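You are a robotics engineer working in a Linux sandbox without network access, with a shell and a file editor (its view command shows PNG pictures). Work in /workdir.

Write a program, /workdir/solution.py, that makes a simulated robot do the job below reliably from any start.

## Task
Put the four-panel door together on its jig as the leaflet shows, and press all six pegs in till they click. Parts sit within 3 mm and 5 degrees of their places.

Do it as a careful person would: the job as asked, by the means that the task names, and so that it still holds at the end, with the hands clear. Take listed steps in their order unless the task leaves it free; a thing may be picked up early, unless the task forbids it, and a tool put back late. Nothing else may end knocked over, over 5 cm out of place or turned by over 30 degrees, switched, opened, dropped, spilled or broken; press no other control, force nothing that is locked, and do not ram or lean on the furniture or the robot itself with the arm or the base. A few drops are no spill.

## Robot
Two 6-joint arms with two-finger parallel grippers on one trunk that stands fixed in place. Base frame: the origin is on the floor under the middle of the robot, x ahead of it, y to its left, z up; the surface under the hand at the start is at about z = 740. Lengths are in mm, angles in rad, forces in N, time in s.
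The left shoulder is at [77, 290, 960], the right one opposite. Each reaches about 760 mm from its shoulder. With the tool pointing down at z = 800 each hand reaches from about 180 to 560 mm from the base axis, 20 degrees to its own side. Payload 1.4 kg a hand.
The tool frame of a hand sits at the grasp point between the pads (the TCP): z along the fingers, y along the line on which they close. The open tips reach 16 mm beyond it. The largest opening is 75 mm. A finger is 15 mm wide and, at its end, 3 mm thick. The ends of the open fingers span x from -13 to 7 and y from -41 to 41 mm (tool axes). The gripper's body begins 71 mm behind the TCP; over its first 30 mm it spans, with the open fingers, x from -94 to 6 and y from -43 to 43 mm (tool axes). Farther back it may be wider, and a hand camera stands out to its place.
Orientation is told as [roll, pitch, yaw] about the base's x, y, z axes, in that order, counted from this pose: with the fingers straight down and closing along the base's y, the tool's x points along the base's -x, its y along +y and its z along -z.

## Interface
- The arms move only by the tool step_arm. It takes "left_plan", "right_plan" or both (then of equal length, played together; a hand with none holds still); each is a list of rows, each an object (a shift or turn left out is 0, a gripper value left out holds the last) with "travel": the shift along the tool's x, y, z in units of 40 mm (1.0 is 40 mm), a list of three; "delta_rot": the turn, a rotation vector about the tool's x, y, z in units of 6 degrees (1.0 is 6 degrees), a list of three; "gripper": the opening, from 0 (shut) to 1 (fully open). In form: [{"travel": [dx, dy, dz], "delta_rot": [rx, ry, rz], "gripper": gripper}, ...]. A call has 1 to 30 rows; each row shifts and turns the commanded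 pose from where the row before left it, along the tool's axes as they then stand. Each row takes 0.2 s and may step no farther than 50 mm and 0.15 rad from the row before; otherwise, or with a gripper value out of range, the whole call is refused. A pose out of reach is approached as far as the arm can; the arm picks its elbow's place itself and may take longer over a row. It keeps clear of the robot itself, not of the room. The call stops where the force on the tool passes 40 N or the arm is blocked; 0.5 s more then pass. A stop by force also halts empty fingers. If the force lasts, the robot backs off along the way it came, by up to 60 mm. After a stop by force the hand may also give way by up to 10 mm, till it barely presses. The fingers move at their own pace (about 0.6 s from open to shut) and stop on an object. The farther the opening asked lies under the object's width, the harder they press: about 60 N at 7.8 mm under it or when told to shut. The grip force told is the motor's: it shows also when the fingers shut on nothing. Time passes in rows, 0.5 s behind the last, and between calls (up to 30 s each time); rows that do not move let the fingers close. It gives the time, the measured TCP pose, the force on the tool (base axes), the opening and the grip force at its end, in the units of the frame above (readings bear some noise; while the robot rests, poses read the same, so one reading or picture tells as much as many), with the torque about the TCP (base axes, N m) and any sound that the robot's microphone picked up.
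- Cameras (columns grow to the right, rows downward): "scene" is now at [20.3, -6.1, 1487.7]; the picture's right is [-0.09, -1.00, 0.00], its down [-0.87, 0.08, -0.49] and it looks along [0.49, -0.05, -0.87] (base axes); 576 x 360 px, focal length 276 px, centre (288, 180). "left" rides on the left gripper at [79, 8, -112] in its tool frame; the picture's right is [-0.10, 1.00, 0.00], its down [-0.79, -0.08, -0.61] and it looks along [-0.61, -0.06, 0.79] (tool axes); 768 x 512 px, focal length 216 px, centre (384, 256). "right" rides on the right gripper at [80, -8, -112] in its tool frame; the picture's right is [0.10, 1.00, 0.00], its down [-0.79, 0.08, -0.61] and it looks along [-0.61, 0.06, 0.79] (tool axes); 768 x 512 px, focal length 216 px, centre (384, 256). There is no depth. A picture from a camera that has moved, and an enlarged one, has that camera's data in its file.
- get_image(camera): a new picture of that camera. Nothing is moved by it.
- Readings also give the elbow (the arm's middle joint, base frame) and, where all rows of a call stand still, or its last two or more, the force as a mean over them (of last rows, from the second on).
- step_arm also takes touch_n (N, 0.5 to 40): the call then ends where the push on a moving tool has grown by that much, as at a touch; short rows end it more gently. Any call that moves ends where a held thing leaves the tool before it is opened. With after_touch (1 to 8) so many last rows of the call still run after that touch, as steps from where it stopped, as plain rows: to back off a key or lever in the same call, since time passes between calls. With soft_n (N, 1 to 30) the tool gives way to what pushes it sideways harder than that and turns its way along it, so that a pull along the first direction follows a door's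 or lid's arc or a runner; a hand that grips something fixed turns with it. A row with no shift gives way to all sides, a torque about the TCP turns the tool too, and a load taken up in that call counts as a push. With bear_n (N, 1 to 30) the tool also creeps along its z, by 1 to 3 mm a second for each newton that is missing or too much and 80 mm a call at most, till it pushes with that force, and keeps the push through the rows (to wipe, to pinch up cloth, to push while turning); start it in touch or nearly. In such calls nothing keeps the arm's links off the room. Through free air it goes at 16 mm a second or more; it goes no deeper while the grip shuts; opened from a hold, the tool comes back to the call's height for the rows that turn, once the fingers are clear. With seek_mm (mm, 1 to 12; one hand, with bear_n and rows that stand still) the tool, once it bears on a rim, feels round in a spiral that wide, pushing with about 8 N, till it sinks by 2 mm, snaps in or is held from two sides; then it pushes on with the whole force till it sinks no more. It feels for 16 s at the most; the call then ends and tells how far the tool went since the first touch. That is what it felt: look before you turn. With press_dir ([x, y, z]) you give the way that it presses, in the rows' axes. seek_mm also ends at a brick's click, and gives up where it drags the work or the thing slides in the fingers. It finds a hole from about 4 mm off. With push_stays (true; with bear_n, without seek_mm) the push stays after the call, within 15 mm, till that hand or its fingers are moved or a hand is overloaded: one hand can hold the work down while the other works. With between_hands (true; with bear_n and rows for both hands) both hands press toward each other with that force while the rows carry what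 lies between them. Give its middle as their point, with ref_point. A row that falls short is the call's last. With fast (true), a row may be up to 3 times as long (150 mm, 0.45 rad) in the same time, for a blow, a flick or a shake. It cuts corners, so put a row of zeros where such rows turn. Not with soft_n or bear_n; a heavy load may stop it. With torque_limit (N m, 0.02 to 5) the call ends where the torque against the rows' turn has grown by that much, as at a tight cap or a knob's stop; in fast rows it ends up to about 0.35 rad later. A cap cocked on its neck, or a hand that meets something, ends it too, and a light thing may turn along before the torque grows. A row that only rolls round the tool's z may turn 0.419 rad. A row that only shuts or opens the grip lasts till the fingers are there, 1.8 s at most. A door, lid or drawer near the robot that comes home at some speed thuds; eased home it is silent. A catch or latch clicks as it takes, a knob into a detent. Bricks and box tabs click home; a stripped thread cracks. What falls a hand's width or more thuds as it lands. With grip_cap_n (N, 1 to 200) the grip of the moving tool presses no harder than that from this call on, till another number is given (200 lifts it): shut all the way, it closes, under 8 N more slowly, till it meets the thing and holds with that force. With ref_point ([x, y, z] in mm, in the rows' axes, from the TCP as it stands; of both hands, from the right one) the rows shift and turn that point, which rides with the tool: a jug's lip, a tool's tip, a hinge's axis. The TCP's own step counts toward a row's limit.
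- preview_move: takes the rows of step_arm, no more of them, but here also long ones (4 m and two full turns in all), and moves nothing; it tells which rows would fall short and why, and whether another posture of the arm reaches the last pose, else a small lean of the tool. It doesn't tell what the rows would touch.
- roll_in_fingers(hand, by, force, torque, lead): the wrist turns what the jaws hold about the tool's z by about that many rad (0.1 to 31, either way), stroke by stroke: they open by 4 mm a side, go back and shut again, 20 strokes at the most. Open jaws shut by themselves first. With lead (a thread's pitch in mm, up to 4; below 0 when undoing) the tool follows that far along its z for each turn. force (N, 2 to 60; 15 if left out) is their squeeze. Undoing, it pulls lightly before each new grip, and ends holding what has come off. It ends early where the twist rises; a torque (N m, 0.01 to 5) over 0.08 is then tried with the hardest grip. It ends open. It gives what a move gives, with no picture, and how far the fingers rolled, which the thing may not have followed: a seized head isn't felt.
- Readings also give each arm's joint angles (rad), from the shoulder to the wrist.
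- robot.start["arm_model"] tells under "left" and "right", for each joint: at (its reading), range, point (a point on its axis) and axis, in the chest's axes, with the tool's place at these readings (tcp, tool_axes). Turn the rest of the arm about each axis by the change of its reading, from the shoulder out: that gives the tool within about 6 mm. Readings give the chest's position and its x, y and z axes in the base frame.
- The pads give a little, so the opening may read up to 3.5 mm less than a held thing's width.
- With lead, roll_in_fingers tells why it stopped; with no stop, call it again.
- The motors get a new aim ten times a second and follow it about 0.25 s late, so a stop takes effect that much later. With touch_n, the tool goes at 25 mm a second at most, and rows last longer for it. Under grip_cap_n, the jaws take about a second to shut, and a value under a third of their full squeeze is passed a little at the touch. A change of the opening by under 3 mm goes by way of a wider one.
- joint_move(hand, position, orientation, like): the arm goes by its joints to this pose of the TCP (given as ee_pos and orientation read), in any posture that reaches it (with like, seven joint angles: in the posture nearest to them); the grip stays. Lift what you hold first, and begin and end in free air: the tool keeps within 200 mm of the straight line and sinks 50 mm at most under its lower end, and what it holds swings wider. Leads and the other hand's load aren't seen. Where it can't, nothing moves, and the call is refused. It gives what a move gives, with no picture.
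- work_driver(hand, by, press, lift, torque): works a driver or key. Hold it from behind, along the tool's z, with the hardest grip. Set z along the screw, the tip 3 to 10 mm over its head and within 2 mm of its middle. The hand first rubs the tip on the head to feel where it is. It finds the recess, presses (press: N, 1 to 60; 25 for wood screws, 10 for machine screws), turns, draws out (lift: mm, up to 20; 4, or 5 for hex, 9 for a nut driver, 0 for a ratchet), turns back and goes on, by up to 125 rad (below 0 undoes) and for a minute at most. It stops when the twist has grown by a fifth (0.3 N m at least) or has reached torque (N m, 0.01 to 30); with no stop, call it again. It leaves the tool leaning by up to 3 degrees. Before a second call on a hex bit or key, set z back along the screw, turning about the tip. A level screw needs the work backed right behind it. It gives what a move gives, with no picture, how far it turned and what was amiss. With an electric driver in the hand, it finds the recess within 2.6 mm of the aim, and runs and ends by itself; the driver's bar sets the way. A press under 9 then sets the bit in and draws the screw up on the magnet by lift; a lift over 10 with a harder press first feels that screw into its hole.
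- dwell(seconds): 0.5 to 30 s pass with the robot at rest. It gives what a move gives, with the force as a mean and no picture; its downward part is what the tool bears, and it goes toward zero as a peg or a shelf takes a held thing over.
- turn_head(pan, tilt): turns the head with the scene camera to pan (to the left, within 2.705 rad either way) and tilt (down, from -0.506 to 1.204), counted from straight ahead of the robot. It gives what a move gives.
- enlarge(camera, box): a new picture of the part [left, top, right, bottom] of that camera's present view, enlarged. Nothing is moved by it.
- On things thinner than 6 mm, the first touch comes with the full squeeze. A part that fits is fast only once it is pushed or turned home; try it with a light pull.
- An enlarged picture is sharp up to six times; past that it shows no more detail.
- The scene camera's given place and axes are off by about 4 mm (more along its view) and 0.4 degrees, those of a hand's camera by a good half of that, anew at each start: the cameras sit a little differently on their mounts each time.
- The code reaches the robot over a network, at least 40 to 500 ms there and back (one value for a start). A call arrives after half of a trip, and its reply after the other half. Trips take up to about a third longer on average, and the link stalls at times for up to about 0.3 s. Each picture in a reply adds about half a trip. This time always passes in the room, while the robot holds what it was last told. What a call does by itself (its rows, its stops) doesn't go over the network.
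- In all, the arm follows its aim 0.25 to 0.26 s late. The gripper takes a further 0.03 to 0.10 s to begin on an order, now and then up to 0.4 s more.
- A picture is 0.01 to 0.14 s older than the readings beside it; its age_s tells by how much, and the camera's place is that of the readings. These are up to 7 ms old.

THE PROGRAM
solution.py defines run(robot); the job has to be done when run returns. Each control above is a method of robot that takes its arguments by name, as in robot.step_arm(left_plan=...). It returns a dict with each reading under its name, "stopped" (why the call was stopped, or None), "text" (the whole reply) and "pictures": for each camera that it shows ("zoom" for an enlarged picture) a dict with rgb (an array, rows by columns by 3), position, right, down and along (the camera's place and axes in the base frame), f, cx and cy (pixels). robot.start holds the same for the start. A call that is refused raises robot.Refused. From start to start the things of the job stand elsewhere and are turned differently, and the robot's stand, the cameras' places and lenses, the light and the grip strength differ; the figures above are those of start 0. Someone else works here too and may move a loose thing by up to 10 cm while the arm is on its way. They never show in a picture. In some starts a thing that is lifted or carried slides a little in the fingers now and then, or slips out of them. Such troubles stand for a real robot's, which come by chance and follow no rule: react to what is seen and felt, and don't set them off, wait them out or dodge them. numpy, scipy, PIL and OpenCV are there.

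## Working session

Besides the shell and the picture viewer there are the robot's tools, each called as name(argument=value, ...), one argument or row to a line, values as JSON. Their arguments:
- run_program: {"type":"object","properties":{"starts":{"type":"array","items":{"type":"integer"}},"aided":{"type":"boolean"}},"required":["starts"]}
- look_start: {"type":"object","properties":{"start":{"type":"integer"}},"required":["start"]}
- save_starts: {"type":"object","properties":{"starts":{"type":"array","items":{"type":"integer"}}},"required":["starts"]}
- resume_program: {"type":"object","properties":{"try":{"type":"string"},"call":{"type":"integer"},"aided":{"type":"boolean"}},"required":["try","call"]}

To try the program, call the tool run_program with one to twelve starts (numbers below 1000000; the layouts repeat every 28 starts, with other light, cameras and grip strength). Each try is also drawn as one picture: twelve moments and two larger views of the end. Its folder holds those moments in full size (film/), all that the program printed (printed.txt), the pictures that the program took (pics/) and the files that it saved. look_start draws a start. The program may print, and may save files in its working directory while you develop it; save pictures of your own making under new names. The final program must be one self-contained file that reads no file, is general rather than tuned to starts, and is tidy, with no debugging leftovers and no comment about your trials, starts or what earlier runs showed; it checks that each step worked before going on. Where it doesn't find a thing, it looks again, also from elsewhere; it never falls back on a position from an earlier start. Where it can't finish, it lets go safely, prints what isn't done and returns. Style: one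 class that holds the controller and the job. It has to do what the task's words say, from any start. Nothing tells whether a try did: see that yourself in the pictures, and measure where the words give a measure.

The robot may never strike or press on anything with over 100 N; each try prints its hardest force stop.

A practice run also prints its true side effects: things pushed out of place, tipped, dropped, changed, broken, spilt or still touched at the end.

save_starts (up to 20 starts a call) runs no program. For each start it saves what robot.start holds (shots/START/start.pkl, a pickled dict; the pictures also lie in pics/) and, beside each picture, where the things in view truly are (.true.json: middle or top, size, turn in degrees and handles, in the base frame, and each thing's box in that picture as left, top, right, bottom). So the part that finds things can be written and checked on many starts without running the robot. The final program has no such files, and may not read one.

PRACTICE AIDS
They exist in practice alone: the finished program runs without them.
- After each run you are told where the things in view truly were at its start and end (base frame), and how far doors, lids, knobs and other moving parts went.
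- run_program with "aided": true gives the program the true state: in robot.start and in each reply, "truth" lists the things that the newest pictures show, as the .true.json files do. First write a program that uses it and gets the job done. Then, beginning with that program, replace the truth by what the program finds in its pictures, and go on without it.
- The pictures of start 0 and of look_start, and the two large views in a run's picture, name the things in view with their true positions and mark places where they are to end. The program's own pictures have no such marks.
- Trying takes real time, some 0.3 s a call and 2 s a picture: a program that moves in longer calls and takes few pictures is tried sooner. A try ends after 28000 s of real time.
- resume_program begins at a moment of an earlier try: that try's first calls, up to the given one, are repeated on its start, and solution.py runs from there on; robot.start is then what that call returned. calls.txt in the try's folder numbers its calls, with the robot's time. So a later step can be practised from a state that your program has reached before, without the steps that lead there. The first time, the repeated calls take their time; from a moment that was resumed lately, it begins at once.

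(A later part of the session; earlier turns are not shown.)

run_program(
  starts=[56,57,58,59,60,61,63,65,66,69,75,83],
)

```text
start 56: the program ran to its end; ended at 4148 s after 2049 calls; force stops 1, the hardest at 40 N; side effects: none; picture: runs/032_start56/film.png
truly, at the start (base frame, mm): end rail middle [548.0, 275.0, 749.0], turned -92.0 degrees; lock rail middle [536.0, 481.0, 749.0], turned 36.0 degrees; end rail middle [492.0, 341.0, 749.0], turned -97.0 degrees; short muntin middle [692.0, -32.0, 749.0], turned 122.0 degrees; raised panel middle [233.0, -219.0, 749.0], turned 17.0 degrees; raised panel middle [598.0, -354.0, 749.0], turned -12.0 degrees; short muntin middle [457.0, -273.0, 749.0], turned -28.0 degrees; raised panel middle [303.0, -329.0, 749.0], turned 56.0 degrees; raised panel middle [614.0, -509.0, 749.0], turned 23.0 degrees; loose door stile middle [511.0, 199.0, 749.0], turned 180.0 degrees; walnut peg middle [406.0, -194.0, 761.0], turned -90.0 degrees; walnut peg middle [442.0, -194.0, 761.0], turned -90.0 degrees; door jig middle [497.0, 0.0, 756.0], turned -90.0 degrees
truly, at the end (base frame, mm): end rail middle [500.0, -113.0, 758.0], turned 91.0 degrees; lock rail middle [500.0, 1.0, 758.0], turned 90.0 degrees; end rail middle [500.0, 113.0, 758.0], turned -91.0 degrees; short muntin middle [809.0, -82.0, 749.0], turned -179.0 degrees; raised panel middle [233.0, -219.0, 749.0], turned 17.0 degrees; raised panel middle [533.0, 56.0, 758.0], turned 90.0 degrees; short muntin middle [501.0, -57.0, 758.0], turned 90.0 degrees; raised panel middle [533.0, -57.0, 758.0], turned 90.0 degrees; raised panel middle [614.0, -509.0, 749.0], turned 23.0 degrees; loose door stile middle [511.0, 199.0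, 749.0], turned 180.0 degrees; walnut peg middle [406.0, -194.0, 761.0], turned -90.0 degrees; walnut peg middle [442.0, -194.0, 761.0], turned -90.0 degrees; walnut peg middle [478.0, -194.0, 761.0], turned -90.0 degrees; walnut peg middle [514.0, -194.0, 761.0], turned -90.0 degrees; walnut peg middle [550.0, -194.0, 761.0], turned -90.0 degrees; walnut peg middle [586.0, -194.0, 761.0], turned -90.0 degrees
Setback: the right arm was held up
Setback: the right arm was held up
Setback: the muntin can't be gripped the right way
Setback: the right arm was held up
Setback: the right arm was held up
Setback: the right arm was held up
Setback: the muntin can't be pushed within reach
Stopped: the muntin can't be pushed within reach. Not in place: muntin, panel, panel, stile, peg, peg, peg, peg, peg, peg.

start 57: the program ran to its end; ended at 830 s after 347 calls; force stops 0; side effects: none; picture: runs/032_start57/film.png
truly, at the start (base frame, mm): end rail middle [486.0, 219.0, 749.0], turned 81.0 degrees; lock rail middle [289.0, 337.0, 749.0], turned -123.0 degrees; end rail middle [567.0, 285.0, 749.0], turned 94.0 degrees; short muntin middle [422.0, -497.0, 749.0], turned -12.0 degrees; raised panel middle [502.0, -408.0, 749.0], turned -4.0 degrees; raised panel middle [622.0, -303.0, 749.0], turned 14.0 degrees; short muntin middle [671.0, -64.0, 749.0], turned 80.0 degrees; raised panel middle [353.0, -377.0, 749.0], turned -69.0 degrees; raised panel middle [656.0, -539.0, 749.0], turned 28.0 degrees; loose door stile middle [511.0, 149.0, 749.0], turned 180.0 degrees; walnut peg middle [406.0, -244.0, 761.0], turned -90.0 degrees; walnut peg middle [442.0, -244.0, 761.0], turned -90.0 degrees; walnut peg middle [478.0, -244.0, 761.0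], turned -90.0 degrees; walnut peg middle [514.0, -244.0, 761.0], turned -90.0 degrees; door jig middle [497.0, -50.0, 756.0], turned -90.0 degrees
truly, at the end (base frame, mm): end rail middle [500.0, -163.0, 758.0], turned 91.0 degrees; lock rail middle [500.0, -47.0, 758.0], turned 88.0 degrees; end rail middle [500.0, 63.0, 758.0], turned -91.0 degrees; short muntin middle [501.0, -104.0, 758.0], turned 90.0 degrees; raised panel middle [534.0, -107.0, 758.0], turned 90.0 degrees; raised panel middle [622.0, -303.0, 749.0], turned 14.0 degrees; short muntin middle [671.0, -64.0, 749.0], turned 80.0 degrees; raised panel middle [533.0, 7.0, 758.0], turned 89.0 degrees; raised panel middle [656.0, -539.0, 749.0], turned 28.0 degrees; loose door stile middle [511.0, 149.0, 749.0], turned 180.0 degrees; walnut peg middle [406.0, -244.0, 761.0], turned -90.0 degrees; walnut peg middle [442.0, -244.0, 761.0], turned -90.0 degrees; walnut peg middle [478.0, -244.0, 761.0], turned -90.0 degrees; walnut peg middle [514.0, -244.0, 761.0], turned -90.0 degrees; walnut peg middle [550.0, -244.0, 761.0], turned -90.0 degrees; walnut peg middle [586.0, -244.0, 761.0], turned -90.0 degrees
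Setback: the right arm was held up
Setback: the muntin isn't where it was
Setback: the muntin isn't where it was
Setback: the muntin isn't where it was
Setback: the muntin isn't where it was
Setback: the muntin isn't where it was
Setback: the muntin isn't where it was
Setback: the muntin isn't where it was
Stopped: the muntin isn't where it was. Not in place: muntin, panel, panel, stile, peg, peg, peg, peg, peg, peg.

start 58: the program ran to its end; ended at 212 s after 133 calls; force stops 0; side effects: none; picture: runs/032_start58/film.png
truly, at the start (base frame, mm): end rail middle [548.0, 261.0, 749.0], turned 81.0 degrees; lock rail middle [600.0, 466.0, 749.0], turned -145.0 degrees; end rail middle [587.0, 343.0, 749.0], turned -86.0 degrees; short muntin middle [268.0, -243.0, 749.0], turned -50.0 degrees; raised panel middle [366.0, -361.0, 749.0], turned -162.0 degrees; raised panel middle [620.0, -344.0, 749.0], turned 14.0 degrees; short muntin middle [460.0, -292.0, 749.0], turned -3.0 degrees; raised panel middle [427.0, -473.0, 749.0], turned -111.0 degrees; raised panel middle [611.0, -490.0, 749.0], turned 128.0 degrees; loose door stile middle [542.0, 184.0, 749.0], turned 179.0 degrees; walnut peg middle [406.0, -194.0, 761.0], turned -90.0 degrees; walnut peg middle [442.0, -194.0, 761.0], turned -90.0 degrees; walnut peg middle [478.0, -194.0, 761.0], turned -90.0 degrees; walnut peg middle [514.0, -194.0, 761.0], turned -90.0 degrees; walnut peg middle [550.0, -194.0, 761.0], turned -90.0 degrees; walnut peg middle [586.0, -194.0, 761.0], turned -90.0 degrees
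truly, at the end (base frame, mm): end rail middle [500.0, -113.0, 758.0], turned 90.0 degrees; lock rail middle [600.0, 466.0, 749.0], turned -145.0 degrees; end rail middle [500.0, 112.0, 758.0], turned -91.0 degrees; short muntin middle [268.0, -243.0, 749.0], turned -50.0 degrees; raised panel middle [366.0, -361.0, 749.0], turned -162.0 degrees; raised panel middle [620.0, -344.0, 749.0], turned 14.0 degrees; short muntin middle [460.0, -292.0, 749.0], turned -3.0 degrees; raised panel middle [427.0, -473.0, 749.0], turned -111.0 degrees; raised panel middle [611.0, -490.0, 749.0], turned 128.0 degrees; loose door stile middle [542.0, 184.0, 749.0], turned 179.0 degrees; walnut peg middle [406.0, -194.0, 761.0], turned -90.0 degrees; walnut peg middle [442.0, -194.0, 761.0], turned -90.0 degrees; walnut peg middle [478.0, -194.0, 761.0], turned -90.0 degrees; walnut peg middle [514.0, -194.0, 761.0], turned -90.0 degrees; walnut peg middle [550.0, -194.0, 761.0], turned -90.0 degrees; walnut peg middle [586.0, -194.0, 761.0], turned -90.0 degrees
Setback: a rail's grooves can't be made out
Setback: a rail's grooves can't be made out
Setback: a rail's grooves can't be made out
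Setback: a rail's grooves can't be made out
Setback: a rail's grooves can't be made out
Setback: a rail's grooves can't be made out
Setback: a rail's grooves can't be made out
Stopped: a rail's grooves can't be made out. Not in place: rail, panel, panel, muntin, muntin, panel, panel, stile, peg, peg, peg, peg, peg, peg.

start 59: the program ran to its end; ended at 943 s after 467 calls; force stops 0; side effects: pd jig was pushed out of place; picture: runs/032_start59/film.png
truly, at the start (base frame, mm): end rail middle [583.0, 276.0, 749.0], turned -91.0 degrees; lock rail middle [383.0, 416.0, 749.0], turned -96.0 degrees; end rail middle [344.0, 340.0, 749.0], turned 90.0 degrees; short muntin middle [703.0, -68.0, 749.0], turned -67.0 degrees; raised panel middle [297.0, -326.0, 749.0], turned -112.0 degrees; raised panel middle [623.0, -256.0, 749.0], turned 178.0 degrees; short muntin middle [319.0, -160.0, 749.0], turned -107.0 degrees; raised panel middle [524.0, -379.0, 749.0], turned -109.0 degrees; raised panel middle [610.0, -498.0, 749.0], turned -169.0 degrees; loose door stile middle [404.0, 205.0, 749.0], turned 3.0 degrees; walnut peg middle [406.0, -194.0, 761.0], turned -90.0 degrees; walnut peg middle [442.0, -194.0, 761.0], turned -90.0 degrees; walnut peg middle [478.0, -194.0, 761.0], turned -90.0 degrees; walnut peg middle [514.0, -194.0, 761.0], turned -90.0 degrees; door jig middle [497.0, 0.0, 756.0], turned -90.0 degrees
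truly, at the end (base frame, mm): 
truly, parts that move: right pull-out support slides from 0 (shut) to 260 (open) mm: 0 at the start, 0 to 0 on the way, 0 at the end
Setback: the rail's tenon doesn't go in
Setback: the rail isn't where it was
Setback: the rail's tenon doesn't go in
Setback: the right arm was held up
Setback: the right arm was held up
Setback: the fingers missed the muntin
Setback: the right arm was held up
Setback: the right arm was held up
Setback: the right arm was held up
Setback: the right arm was held up
Stopped: the right arm was held up. Not in place: muntin, panel, panel, stile, peg, peg, peg, peg, peg, peg.

start 60: the program ran to its end; ended at 930 s after 533 calls; force stops 0; side effects: none; picture: runs/032_start60/film.png
truly, at the start (base frame, mm): end rail middle [505.0, 265.0, 749.0], turned -89.0 degrees; lock rail middle [480.0, 437.0, 749.0], turned -107.0 degrees; end rail middle [442.0, 348.0, 749.0], turned -97.0 degrees; short muntin middle [564.0, -362.0, 749.0], turned -111.0 degrees; raised panel middle [459.0, -348.0, 749.0], turned 35.0 degrees; raised panel middle [642.0, -237.0, 749.0], turned 86.0 degrees; short muntin middle [486.0, -265.0, 749.0], turned 10.0 degrees; raised panel middle [454.0, -515.0, 749.0], turned 27.0 degrees; raised panel middle [664.0, -490.0, 749.0], turned 90.0 degrees; loose door stile middle [511.0, 211.0, 749.0], turned 179.0 degrees; walnut peg middle [406.0, -194.0, 761.0], turned -90.0 degrees; walnut peg middle [442.0, -194.0, 761.0], turned -90.0 degrees; walnut peg middle [478.0, -194.0, 761.0], turned -90.0 degrees; walnut peg middle [514.0, -194.0, 761.0], turned -90.0 degrees; door jig middle [497.0, 0.0, 756.0], turned -90.0 degrees
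truly, at the end (base frame, mm): end rail middle [500.0, -112.0, 758.0], turned 90.0 degrees; lock rail middle [500.0, 0.0, 758.0], turned -90.0 degrees; end rail middle [500.0, 112.0, 758.0], turned -90.0 degrees; short muntin middle [501.0, 56.0, 758.0], turned -91.0 degrees; raised panel middle [533.0, 56.0, 758.0], turned 90.0 degrees; raised panel middle [468.0, 56.0, 758.0], turned 90.0 degrees; short muntin middle [501.0, -56.0, 758.0], turned 90.0 degrees; raised panel middle [534.0, -56.0, 758.0], turned 90.0 degrees; raised panel middle [469.0, -56.0, 758.0], turned -90.0 degrees; loose door stile middle [428.0, -1.0, 758.0], turned -90.0 degrees; walnut peg middle [565.0, 112.0, 769.0], turned -57.0 degrees; walnut peg middle [435.0, -113.0, 769.0], turned -79.0 degrees; walnut peg middle [435.0, -1.0, 769.0], turned -66.0 degrees; walnut peg middle [435.0, 111.0, 769.0], turned -56.0 degrees; walnut peg middle [565.0, -112.0, 769.0], turned -88.0 degrees; walnut peg middle [565.0, 0.0, 769.0], turned -71.0 degrees
The door is together and pegged.

start 61: the program ran to its end; ended at 1543 s after 771 calls; force stops 0; side effects: none; picture: runs/032_start61/film.png
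truly, at the start (base frame, mm): end rail middle [526.0, 265.0, 749.0], turned 97.0 degrees; lock rail middle [314.0, 350.0, 749.0], turned -14.0 degrees; end rail middle [516.0, 338.0, 749.0], turned -91.0 degrees; short muntin middle [507.0, -246.0, 749.0], turned -30.0 degrees; raised panel middle [489.0, -344.0, 749.0], turned 4.0 degrees; raised panel middle [274.0, -337.0, 749.0], turned -135.0 degrees; short muntin middle [293.0, -110.0, 749.0], turned -60.0 degrees; raised panel middle [523.0, -521.0, 749.0], turned -4.0 degrees; raised panel middle [738.0, -99.0, 749.0], turned 86.0 degrees; loose door stile middle [511.0, 199.0, 749.0], turned 180.0 degrees; walnut peg middle [406.0, -194.0, 761.0], turned -90.0 degrees; walnut peg middle [442.0, -194.0, 761.0], turned -90.0 degrees; walnut peg middle [478.0, -194.0, 761.0], turned -90.0 degrees; walnut peg middle [514.0, -194.0, 761.0], turned -90.0 degrees; door jig middle [497.0, 0.0, 756.0], turned -90.0 degrees
truly, at the end (base frame, mm): end rail middle [500.0, -112.0, 758.0], turned 90.0 degrees; lock rail middle [500.0, 0.0, 758.0], turned -90.0 degrees; end rail middle [500.0, 112.0, 758.0], turned -90.0 degrees; short muntin middle [501.0, -56.0, 758.0], turned 89.0 degrees; raised panel middle [534.0, -56.0, 758.0], turned 90.0 degrees; raised panel middle [468.0, -56.0, 758.0], turned -90.0 degrees; short muntin middle [501.0, 56.0, 758.0], turned -90.0 degrees; raised panel middle [534.0, 56.0, 758.0], turned 90.0 degrees; raised panel middle [469.0, 56.0, 758.0], turned 90.0 degrees; loose door stile middle [428.0, 0.0, 758.0], turned -90.0 degrees; walnut peg middle [565.0, 112.0, 769.0], turned -56.0 degrees; walnut peg middle [435.0, -112.0, 769.0], turned -78.0 degrees; walnut peg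 middle [435.0, 0.0, 769.0], turned -66.0 degrees; walnut peg middle [436.0, 112.0, 769.0], turned -56.0 degrees; walnut peg middle [565.0, -112.0, 769.0], turned -82.0 degrees; walnut peg middle [565.0, 0.0, 769.0], turned -71.0 degrees
Setback: the right arm was held up
Setback: the right arm was held up
Setback: the door can't be made out
Setback: the left arm was held up
Setback: the right arm was held up
The door is together and pegged.

start 63: the program ran to its end; ended at 1632 s after 811 calls; force stops 0; side effects: none; picture: runs/032_start63/film.png
truly, at the start (base frame, mm): end rail middle [523.0, 260.0, 749.0], turned -88.0 degrees; lock rail middle [520.0, 461.0, 749.0], turned 98.0 degrees; end rail middle [461.0, 357.0, 749.0], turned 100.0 degrees; short muntin middle [431.0, -432.0, 749.0], turned 157.0 degrees; raised panel middle [232.0, -228.0, 749.0], turned 7.0 degrees; raised panel middle [319.0, -348.0, 749.0], turned -174.0 degrees; short muntin middle [680.0, -11.0, 749.0], turned 80.0 degrees; raised panel middle [452.0, -311.0, 749.0], turned 108.0 degrees; raised panel middle [586.0, -437.0, 749.0], turned -116.0 degrees; loose door stile middle [494.0, 192.0, 749.0], turned -177.0 degrees; walnut peg middle [406.0, -194.0, 761.0], turned -90.0 degrees; walnut peg middle [442.0, -194.0, 761.0], turned -90.0 degrees; walnut peg middle [478.0, -194.0, 761.0], turned -90.0 degrees; walnut peg middle [514.0, -194.0, 761.0], turned -90.0 degrees; walnut peg middle [550.0, -194.0, 761.0], turned -90.0 degrees; door jig middle [497.0, 0.0, 756.0], turned -90.0 degrees
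truly, at the end (base frame, mm): end rail middle [500.0, 115.0, 758.0], turned -92.0 degrees; lock rail middle [500.0, 3.0, 758.0], turned 88.0 degrees; end rail middle [500.0, -113.0, 758.0], turned 91.0 degrees; short muntin middle [501.0, -54.0, 758.0], turned -90.0 degrees; raised panel middle [232.0, -228.0, 749.0], turned 7.0 degrees; raised panel middle [532.0, 58.0, 758.0], turned -92.0 degrees; short muntin middle [705.0, -12.0, 749.0], turned 135.0 degrees; raised panel middle [534.0, -56.0, 758.0], turned -90.0 degrees; raised panel middle [586.0, -437.0, 749.0], turned -116.0 degrees; loose door stile middle [494.0, 192.0, 749.0], turned -177.0 degrees; walnut peg middle [406.0, -194.0, 761.0], turned -90.0 degrees; walnut peg middle [442.0, -194.0, 761.0], turned -90.0 degrees; walnut peg middle [478.0, -194.0, 761.0], turned -90.0 degrees; walnut peg middle [514.0, -194.0, 761.0], turned -90.0 degrees
Setback: the muntin can't be pushed within reach
Setback: the muntin isn't where it was
Setback: the muntin isn't where it was
Setback: the muntin isn't where it was
Setback: the muntin isn't where it was
Setback: the muntin isn't where it was
Setback: the left arm was held up
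Stopped: the left arm was held up. Not in place: muntin, panel, panel, stile, peg, peg, peg, peg, peg, peg.

start 65: the program ran to its end; ended at 1373 s after 669 calls; force stops 0; side effects: none; picture: runs/032_start65/film.png
truly, at the start (base frame, mm): end rail middle [500.0, 262.0, 749.0], turned -86.0 degrees; lock rail middle [501.0, 425.0, 749.0], turned -84.0 degrees; end rail middle [514.0, 325.0, 749.0], turned -85.0 degrees; short muntin middle [669.0, -36.0, 749.0], turned 44.0 degrees; raised panel middle [593.0, -338.0, 749.0], turned -172.0 degrees; raised panel middle [284.0, -234.0, 749.0], turned 19.0 degrees; short muntin middle [270.0, -15.0, 749.0], turned -56.0 degrees; raised panel middle [421.0, -469.0, 749.0], turned -119.0 degrees; raised panel middle [621.0, -459.0, 749.0], turned 5.0 degrees; loose door stile middle [479.0, 193.0, 749.0], turned 179.0 degrees; walnut peg middle [406.0, -194.0, 761.0], turned -90.0 degrees; walnut peg middle [442.0, -194.0, 761.0], turned -90.0 degrees; walnut peg middle [478.0, -194.0, 761.0], turned -90.0 degrees; walnut peg middle [514.0, -194.0, 761.0], turned -90.0 degrees; walnut peg middle [550.0, -194.0, 761.0], turned -90.0 degrees; walnut peg middle [586.0, -194.0, 761.0], turned -90.0 degrees
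truly, at the end (base frame, mm): end rail middle [500.0, -113.0, 758.0], turned 90.0 degrees; lock rail middle [500.0, -1.0, 758.0], turned -90.0 degrees; end rail middle [500.0, 111.0, 758.0], turned -90.0 degrees; short muntin middle [501.0, -57.0, 758.0], turned 90.0 degrees; raised panel middle [533.0, 56.0, 758.0], turned -89.0 degrees; raised panel middle [468.0, -57.0, 758.0], turned 90.0 degrees; short muntin middle [501.0, 55.0, 758.0], turned -89.0 degrees; raised panel middle [534.0, -57.0, 758.0], turned 90.0 degrees; raised panel middle [468.0, 55.0, 758.0], turned 91.0 degrees; loose door stile middle [428.0, -1.0, 758.0], turned -90.0 degrees; walnut peg middle [565.0, 112.0, 769.0], turned -56.0 degrees; walnut peg middle [434.0, -113.0, 769.0], turned -80.0 degrees; walnut peg middle [435.0, -1.0, 769.0], turned -66.0 degrees; walnut peg middle [435.0, 111.0, 769.0], turned -56.0 degrees; walnut peg middle [565.0, -112.0, 769.0], turned -83.0 degrees; walnut peg middle [565.0, 0.0, 769.0], turned -71.0 degrees
The door is together and pegged.

start 66: the program ran to its end; ended at 991 s after 609 calls; force stops 0; side effects: none; picture: runs/032_start66/film.png
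truly, at the start (base frame, mm): end rail middle [563.0, 532.0, 749.0], turned 14.0 degrees; lock rail middle [441.0, 553.0, 749.0], turned -19.0 degrees; end rail middle [483.0, 382.0, 749.0], turned -105.0 degrees; short muntin middle [362.0, -404.0, 749.0], turned -166.0 degrees; raised panel middle [311.0, -303.0, 749.0], turned -103.0 degrees; raised panel middle [609.0, -272.0, 749.0], turned -19.0 degrees; short muntin middle [602.0, -190.0, 749.0], turned -172.0 degrees; raised panel middle [322.0, -71.0, 749.0], turned -108.0 degrees; raised panel middle [476.0, -263.0, 749.0], turned -27.0 degrees; loose door stile middle [455.0, 255.0, 749.0], turned -175.0 degrees; walnut peg middle [406.0, -144.0, 761.0], turned -90.0 degrees; walnut peg middle [442.0, -144.0, 761.0], turned -90.0 degrees; walnut peg middle [478.0, -144.0, 761.0], turned -90.0 degrees; walnut peg middle [514.0, -144.0, 761.0], turned -90.0 degrees; walnut peg middle [550.0, -144.0, 761.0], turned -90.0 degrees; walnut peg middle [586.0, -144.0, 761.0], turned -90.0 degrees
truly, at the end (base frame, mm): end rail middle [500.0, -63.0, 758.0], turned 91.0 degrees; lock rail middle [500.0, 49.0, 758.0], turned -89.0 degrees; end rail middle [500.0, 161.0, 758.0], turned -89.0 degrees; short muntin middle [501.0, -7.0, 758.0], turned -90.0 degrees; raised panel middle [533.0, -7.0, 758.0], turned -90.0 degrees; raised panel middle [468.0, 104.0, 758.0], turned 91.0 degrees; short muntin middle [501.0, 105.0, 758.0], turned -89.0 degrees; raised panel middle [533.0, 105.0, 758.0], turned -90.0 degrees; raised panel middle [468.0, -8.0, 758.0], turned 91.0 degrees; loose door stile middle [427.0, 49.0, 758.0], turned -90.0 degrees; walnut peg middle [565.0, 162.0, 769.0], turned -58.0 degrees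; walnut peg middle [434.0, -63.0, 769.0], turned -75.0 degrees; walnut peg middle [434.0, 49.0, 769.0], turned -67.0 degrees; walnut peg middle [434.0, 161.0, 769.0], turned -58.0 degrees; walnut peg middle [565.0, -62.0, 769.0], turned -83.0 degrees; walnut peg middle [565.0, 50.0, 769.0], turned -72.0 degrees
The door is together and pegged.

start 69: the program ran to its end; ended at 2203 s after 1343 calls; force stops 0; side effects: none; picture: runs/032_start69/film.png
truly, at the start (base frame, mm): end rail middle [504.0, 212.0, 749.0], turned 90.0 degrees; lock rail middle [416.0, 345.0, 749.0], turned 161.0 degrees; end rail middle [580.0, 278.0, 749.0], turned -100.0 degrees; short muntin middle [322.0, -140.0, 749.0], turned 26.0 degrees; raised panel middle [584.0, -365.0, 749.0], turned 85.0 degrees; raised panel middle [721.0, -553.0, 749.0], turned 14.0 degrees; short muntin middle [299.0, -250.0, 749.0], turned -144.0 degrees; raised panel middle [461.0, -507.0, 749.0], turned 59.0 degrees; raised panel middle [575.0, -472.0, 749.0], turned 17.0 degrees; loose door stile middle [535.0, 146.0, 749.0], turned 174.0 degrees; walnut peg middle [456.0, -244.0, 761.0], turned -90.0 degrees; walnut peg middle [492.0, -244.0, 761.0], turned -90.0 degrees; walnut peg middle [528.0, -244.0, 761.0], turned -90.0 degrees; walnut peg middle [564.0, -244.0, 761.0], turned -90.0 degrees; walnut peg middle [600.0, -244.0, 761.0], turned -90.0 degrees; door jig middle [546.0, -50.0, 756.0], turned -90.0 degrees
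truly, at the end (base frame, mm): end rail middle [550.0, -163.0, 758.0], turned 90.0 degrees; lock rail middle [550.0, -51.0, 758.0], turned 91.0 degrees; end rail middle [549.0, 60.0, 758.0], turned -89.0 degrees; short muntin middle [551.0, -107.0, 758.0], turned 90.0 degrees; raised panel middle [518.0, -107.0, 758.0], turned -90.0 degrees; raised panel middle [518.0, 4.0, 758.0], turned 91.0 degrees; short muntin middle [551.0, 5.0, 758.0], turned -89.0 degrees; raised panel middle [584.0, -106.0, 758.0], turned -90.0 degrees; raised panel middle [583.0, 5.0, 758.0], turned 91.0 degrees; loose door stile middle [365.0, 6.0, 749.0], turned -90.0 degrees; walnut peg middle [456.0, -244.0, 761.0], turned -90.0 degrees
Setback: the fingers missed the panel
Setback: the fingers missed the panel
Setback: the fingers missed the panel
Setback: the fingers missed the panel
Setback: the fingers missed the panel
Setback: the stile doesn't go onto the tenons
Setback: the stile doesn't go onto the tenons
Setback: the stile doesn't go onto the tenons
Setback: the stile doesn't go onto the tenons
Setback: the stile doesn't go onto the tenons
Setback: the stile doesn't go onto the tenons
Setback: the stile doesn't go onto the tenons
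Stopped: the stile doesn't go onto the tenons. Not in place: stile, peg, peg, peg, peg, peg, peg.

start 75: the program ran to its end; ended at 1041 s after 543 calls; force stops 0; side effects: none; picture: runs/032_start75/film.png
truly, at the start (base frame, mm): end rail middle [519.0, 377.0, 749.0], turned -92.0 degrees; lock rail middle [575.0, 608.0, 749.0], turned 37.0 degrees; end rail middle [507.0, 446.0, 749.0], turned -90.0 degrees; short muntin middle [543.0, -350.0, 749.0], turned 153.0 degrees; raised panel middle [491.0, -239.0, 749.0], turned 56.0 degrees; raised panel middle [279.0, 100.0, 749.0], turned 69.0 degrees; short muntin middle [718.0, 133.0, 749.0], turned -9.0 degrees; raised panel middle [263.0, -113.0, 749.0], turned 56.0 degrees; raised panel middle [319.0, -335.0, 749.0], turned -88.0 degrees; loose door stile middle [488.0, 297.0, 749.0], turned -175.0 degrees; walnut peg middle [406.0, -94.0, 761.0], turned -90.0 degrees; walnut peg middle [442.0, -94.0, 761.0], turned -90.0 degrees; walnut peg middle [478.0, -94.0, 761.0], turned -90.0 degrees; walnut peg middle [514.0, -94.0, 761.0], turned -90.0 degrees; walnut peg middle [550.0, -94.0, 761.0], turned -90.0 degrees; walnut peg middle [586.0, -94.0, 761.0], turned -90.0 degrees
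truly, at the end (base frame, mm): end rail middle [500.0, 215.0, 758.0], turned -93.0 degrees; lock rail middle [500.0, 103.0, 758.0], turned 88.0 degrees; end rail middle [500.0, -12.0, 758.0], turned 90.0 degrees; short muntin middle [501.0, 45.0, 758.0], turned -90.0 degrees; raised panel middle [533.0, 157.0, 758.0], turned 89.0 degrees; raised panel middle [279.0, 100.0, 749.0], turned 69.0 degrees; short muntin middle [822.0, 137.0, 749.0], turned 24.0 degrees; raised panel middle [263.0, -113.0, 749.0], turned 56.0 degrees; raised panel middle [534.0, 44.0, 758.0], turned -90.0 degrees; loose door stile middle [488.0, 297.0, 749.0], turned -175.0 degrees; walnut peg middle [406.0, -94.0, 761.0], turned -90.0 degrees; walnut peg middle [442.0, -94.0, 761.0], turned -90.0 degrees; walnut peg middle [478.0, -94.0, 761.0], turned -90.0 degrees; walnut peg middle [514.0, -94.0, 761.0], turned -90.0 degrees; walnut peg middle [550.0, -94.0, 761.0], turned -90.0 degrees
Setback: the muntin can't be pushed within reach
Setback: the muntin can't be pushed within reach
Setback: the muntin can't be pushed within reach
Setback: the muntin can't be pushed within reach
Setback: the muntin can't be pushed within reach
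Setback: the muntin can't be pushed within reach
Setback: the muntin can't be pushed within reach
Stopped: the muntin can't be pushed within reach. Not in place: muntin, panel, panel, stile, peg, peg, peg, peg, peg, peg.

start 83: the program ran to its end; ended at 1620 s after 871 calls; force stops 1, the hardest at 40 N; side effects: none; picture: runs/032_start83/film.png
truly, at the start (base frame, mm): end rail middle [504.0, 170.0, 749.0], turned -92.0 degrees; lock rail middle [457.0, 103.0, 749.0], turned -87.0 degrees; end rail middle [400.0, 410.0, 749.0], turned -118.0 degrees; short muntin middle [332.0, -399.0, 749.0], turned 88.0 degrees; raised panel middle [529.0, -370.0, 749.0], turned 12.0 degrees; raised panel middle [613.0, -484.0, 749.0], turned 155.0 degrees; short muntin middle [757.0, -223.0, 749.0], turned -111.0 degrees; raised panel middle [388.0, -564.0, 749.0], turned 122.0 degrees; raised panel middle [558.0, -628.0, 749.0], turned -133.0 degrees; loose door stile middle [383.0, 265.0, 749.0], turned -20.0 degrees; walnut peg middle [406.0, -294.0, 761.0], turned -90.0 degrees; walnut peg middle [442.0, -294.0, 761.0], turned -90.0 degrees; walnut peg middle [478.0, -294.0, 761.0], turned -90.0 degrees; walnut peg middle [514.0, -294.0, 761.0], turned -90.0 degrees; walnut peg middle [550.0, -294.0, 761.0], turned -90.0 degrees; walnut peg middle [586.0, -294.0, 761.0], turned -90.0 degrees
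truly, at the end (base frame, mm): end rail middle [500.0, -213.0, 758.0], turned 90.0 degrees; lock rail middle [500.0, -100.0, 758.0], turned -90.0 degrees; end rail middle [500.0, 11.0, 758.0], turned -90.0 degrees; short muntin middle [501.0, -44.0, 758.0], turned -90.0 degrees; raised panel middle [534.0, -156.0, 758.0], turned 90.0 degrees; raised panel middle [469.0, -44.0, 758.0], turned -90.0 degrees; short muntin middle [501.0, -156.0, 758.0], turned -90.0 degrees; raised panel middle [534.0, -44.0, 758.0], turned -90.0 degrees; raised panel middle [468.0, -156.0, 758.0], turned -90.0 degrees; loose door stile middle [428.0, -101.0, 758.0], turned -90.0 degrees; walnut peg middle [434.0, -213.0, 769.0], turned -78.0 degrees; walnut peg middle [435.0, -101.0, 769.0], turned -63.0 degrees; walnut peg middle [435.0, 11.0, 769.0], turned -51.0 degrees; walnut peg middle [565.0, -212.0, 769.0], turned -81.0 degrees; walnut peg middle [565.0, -100.0, 769.0], turned -69.0 degrees; walnut peg middle [565.0, 12.0, 769.0], turned -59.0 degrees
Setback: the rail's tenon doesn't go in
Setback: the right arm was held up
The door is together and pegged.
```

```bash
cd /workdir; cat tmp/top.txt | cut -c1-100; for s in 56 57 58 59 60 61 63 65 66 69 75 83; do echo $s $(grep cpu runs/032_start$s/log.txt | tail -1); done
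```

```text
top - 23:47:50 up  5:41,  0 users,  load average: 1.41, 1.61, 1.12
Tasks: 116 total, 2 running, 114 sleep, 0 d-sleep, 0 stopped, 0 zombie
%Cpu(s):  2.4 us,  2.4 sy,  0.0 ni, 95.2 id,  0.0 wa,  0.0 hi,  0.0 si,  0.0 st 
MiB Mem :   3987.3 total,   1743.6 free,   1781.7 used,    695.8 buff/cache     
MiB Swap:      0.0 total,      0.0 free,      0.0 used.   2205.6 avail Mem 

  PID USER      PR  NI    VIRT    RES    SHR S  %CPU  %MEM     TIME+ COMMAND
  442 root      20   0   41644  26068   5528 S   4.9   0.6   3:32.15 python3.13
    1 root      10 -10   82024  24064   9636 S   0.0   0.6   1:35.25 process_a+
    2 root      20   0       0      0      0 S   0.0   0.0   0:00.00 kthreadd
    3 root      20   0       0      0      0 S   0.0   0.0   0:00.00 pool_work+
    4 root       0 -20       0      0      0 I   0.0   0.0   0:00.00 kworker/R+
    5 root       0 -20       0      0      0 I   0.0   0.0   0:00.00 kworker/R+
    6 root       0 -20       0      0      0 I   0.0   0.0   0:00.00 kworker/R+
    7 root       0 -20       0      0      0 I   0.0   0.0   0:00.00 kworker/R+
    8 root       0 -20       0      0      0 I   0.0   0.0   0:00.00 kworker/R+
   10 root       0 -20       0      0      0 I   0.0   0.0   0:00.00 kworker/0+
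   12 root      20   0       0      0      0 I   0.0   0.0   0:00.76 kworker/u+
   13 root       0 -20       0      0      0 I   0.0   0.0   0:00.00 kworker/R+
   14 root      20   0       0      0      0 S   0.0   0.0   0:00.04 ksoftirqd+
   15 root      20   0       0      0      0 I   0.0   0.0   0:03.21 rcu_preem+
   16 root      20   0       0      0      0 S   0.0   0.0   0:00.00 rcu_exp_p+
   17 root      20   0       0      0      0 S   0.0   0.0   0:00.00 rcu_exp_g+
   18 root      rt   0       0      0      0 S   0.0   0.0   0:00.12 migration+
   19 root       0 -20       0      0      0 I   0.0   0.0   0:00.00 kworker/R+
56 [202] cpu 57 wall 688
57 [252] cpu 79 wall 866
58 [82] cpu 25 wall 279
59 [337] cpu 120 wall 1195
60 [532] cpu 184 wall 1799
61 [770] cpu 359 wall 2803
63 [183] cpu 53 wall 608
65 [668] cpu 327 wall 2595
66 [608] cpu 212 wall 1990
69 [397] cpu 169 wall 1468
75 [208] cpu 71 wall 706
83 [870] cpu 325 wall 3048
```

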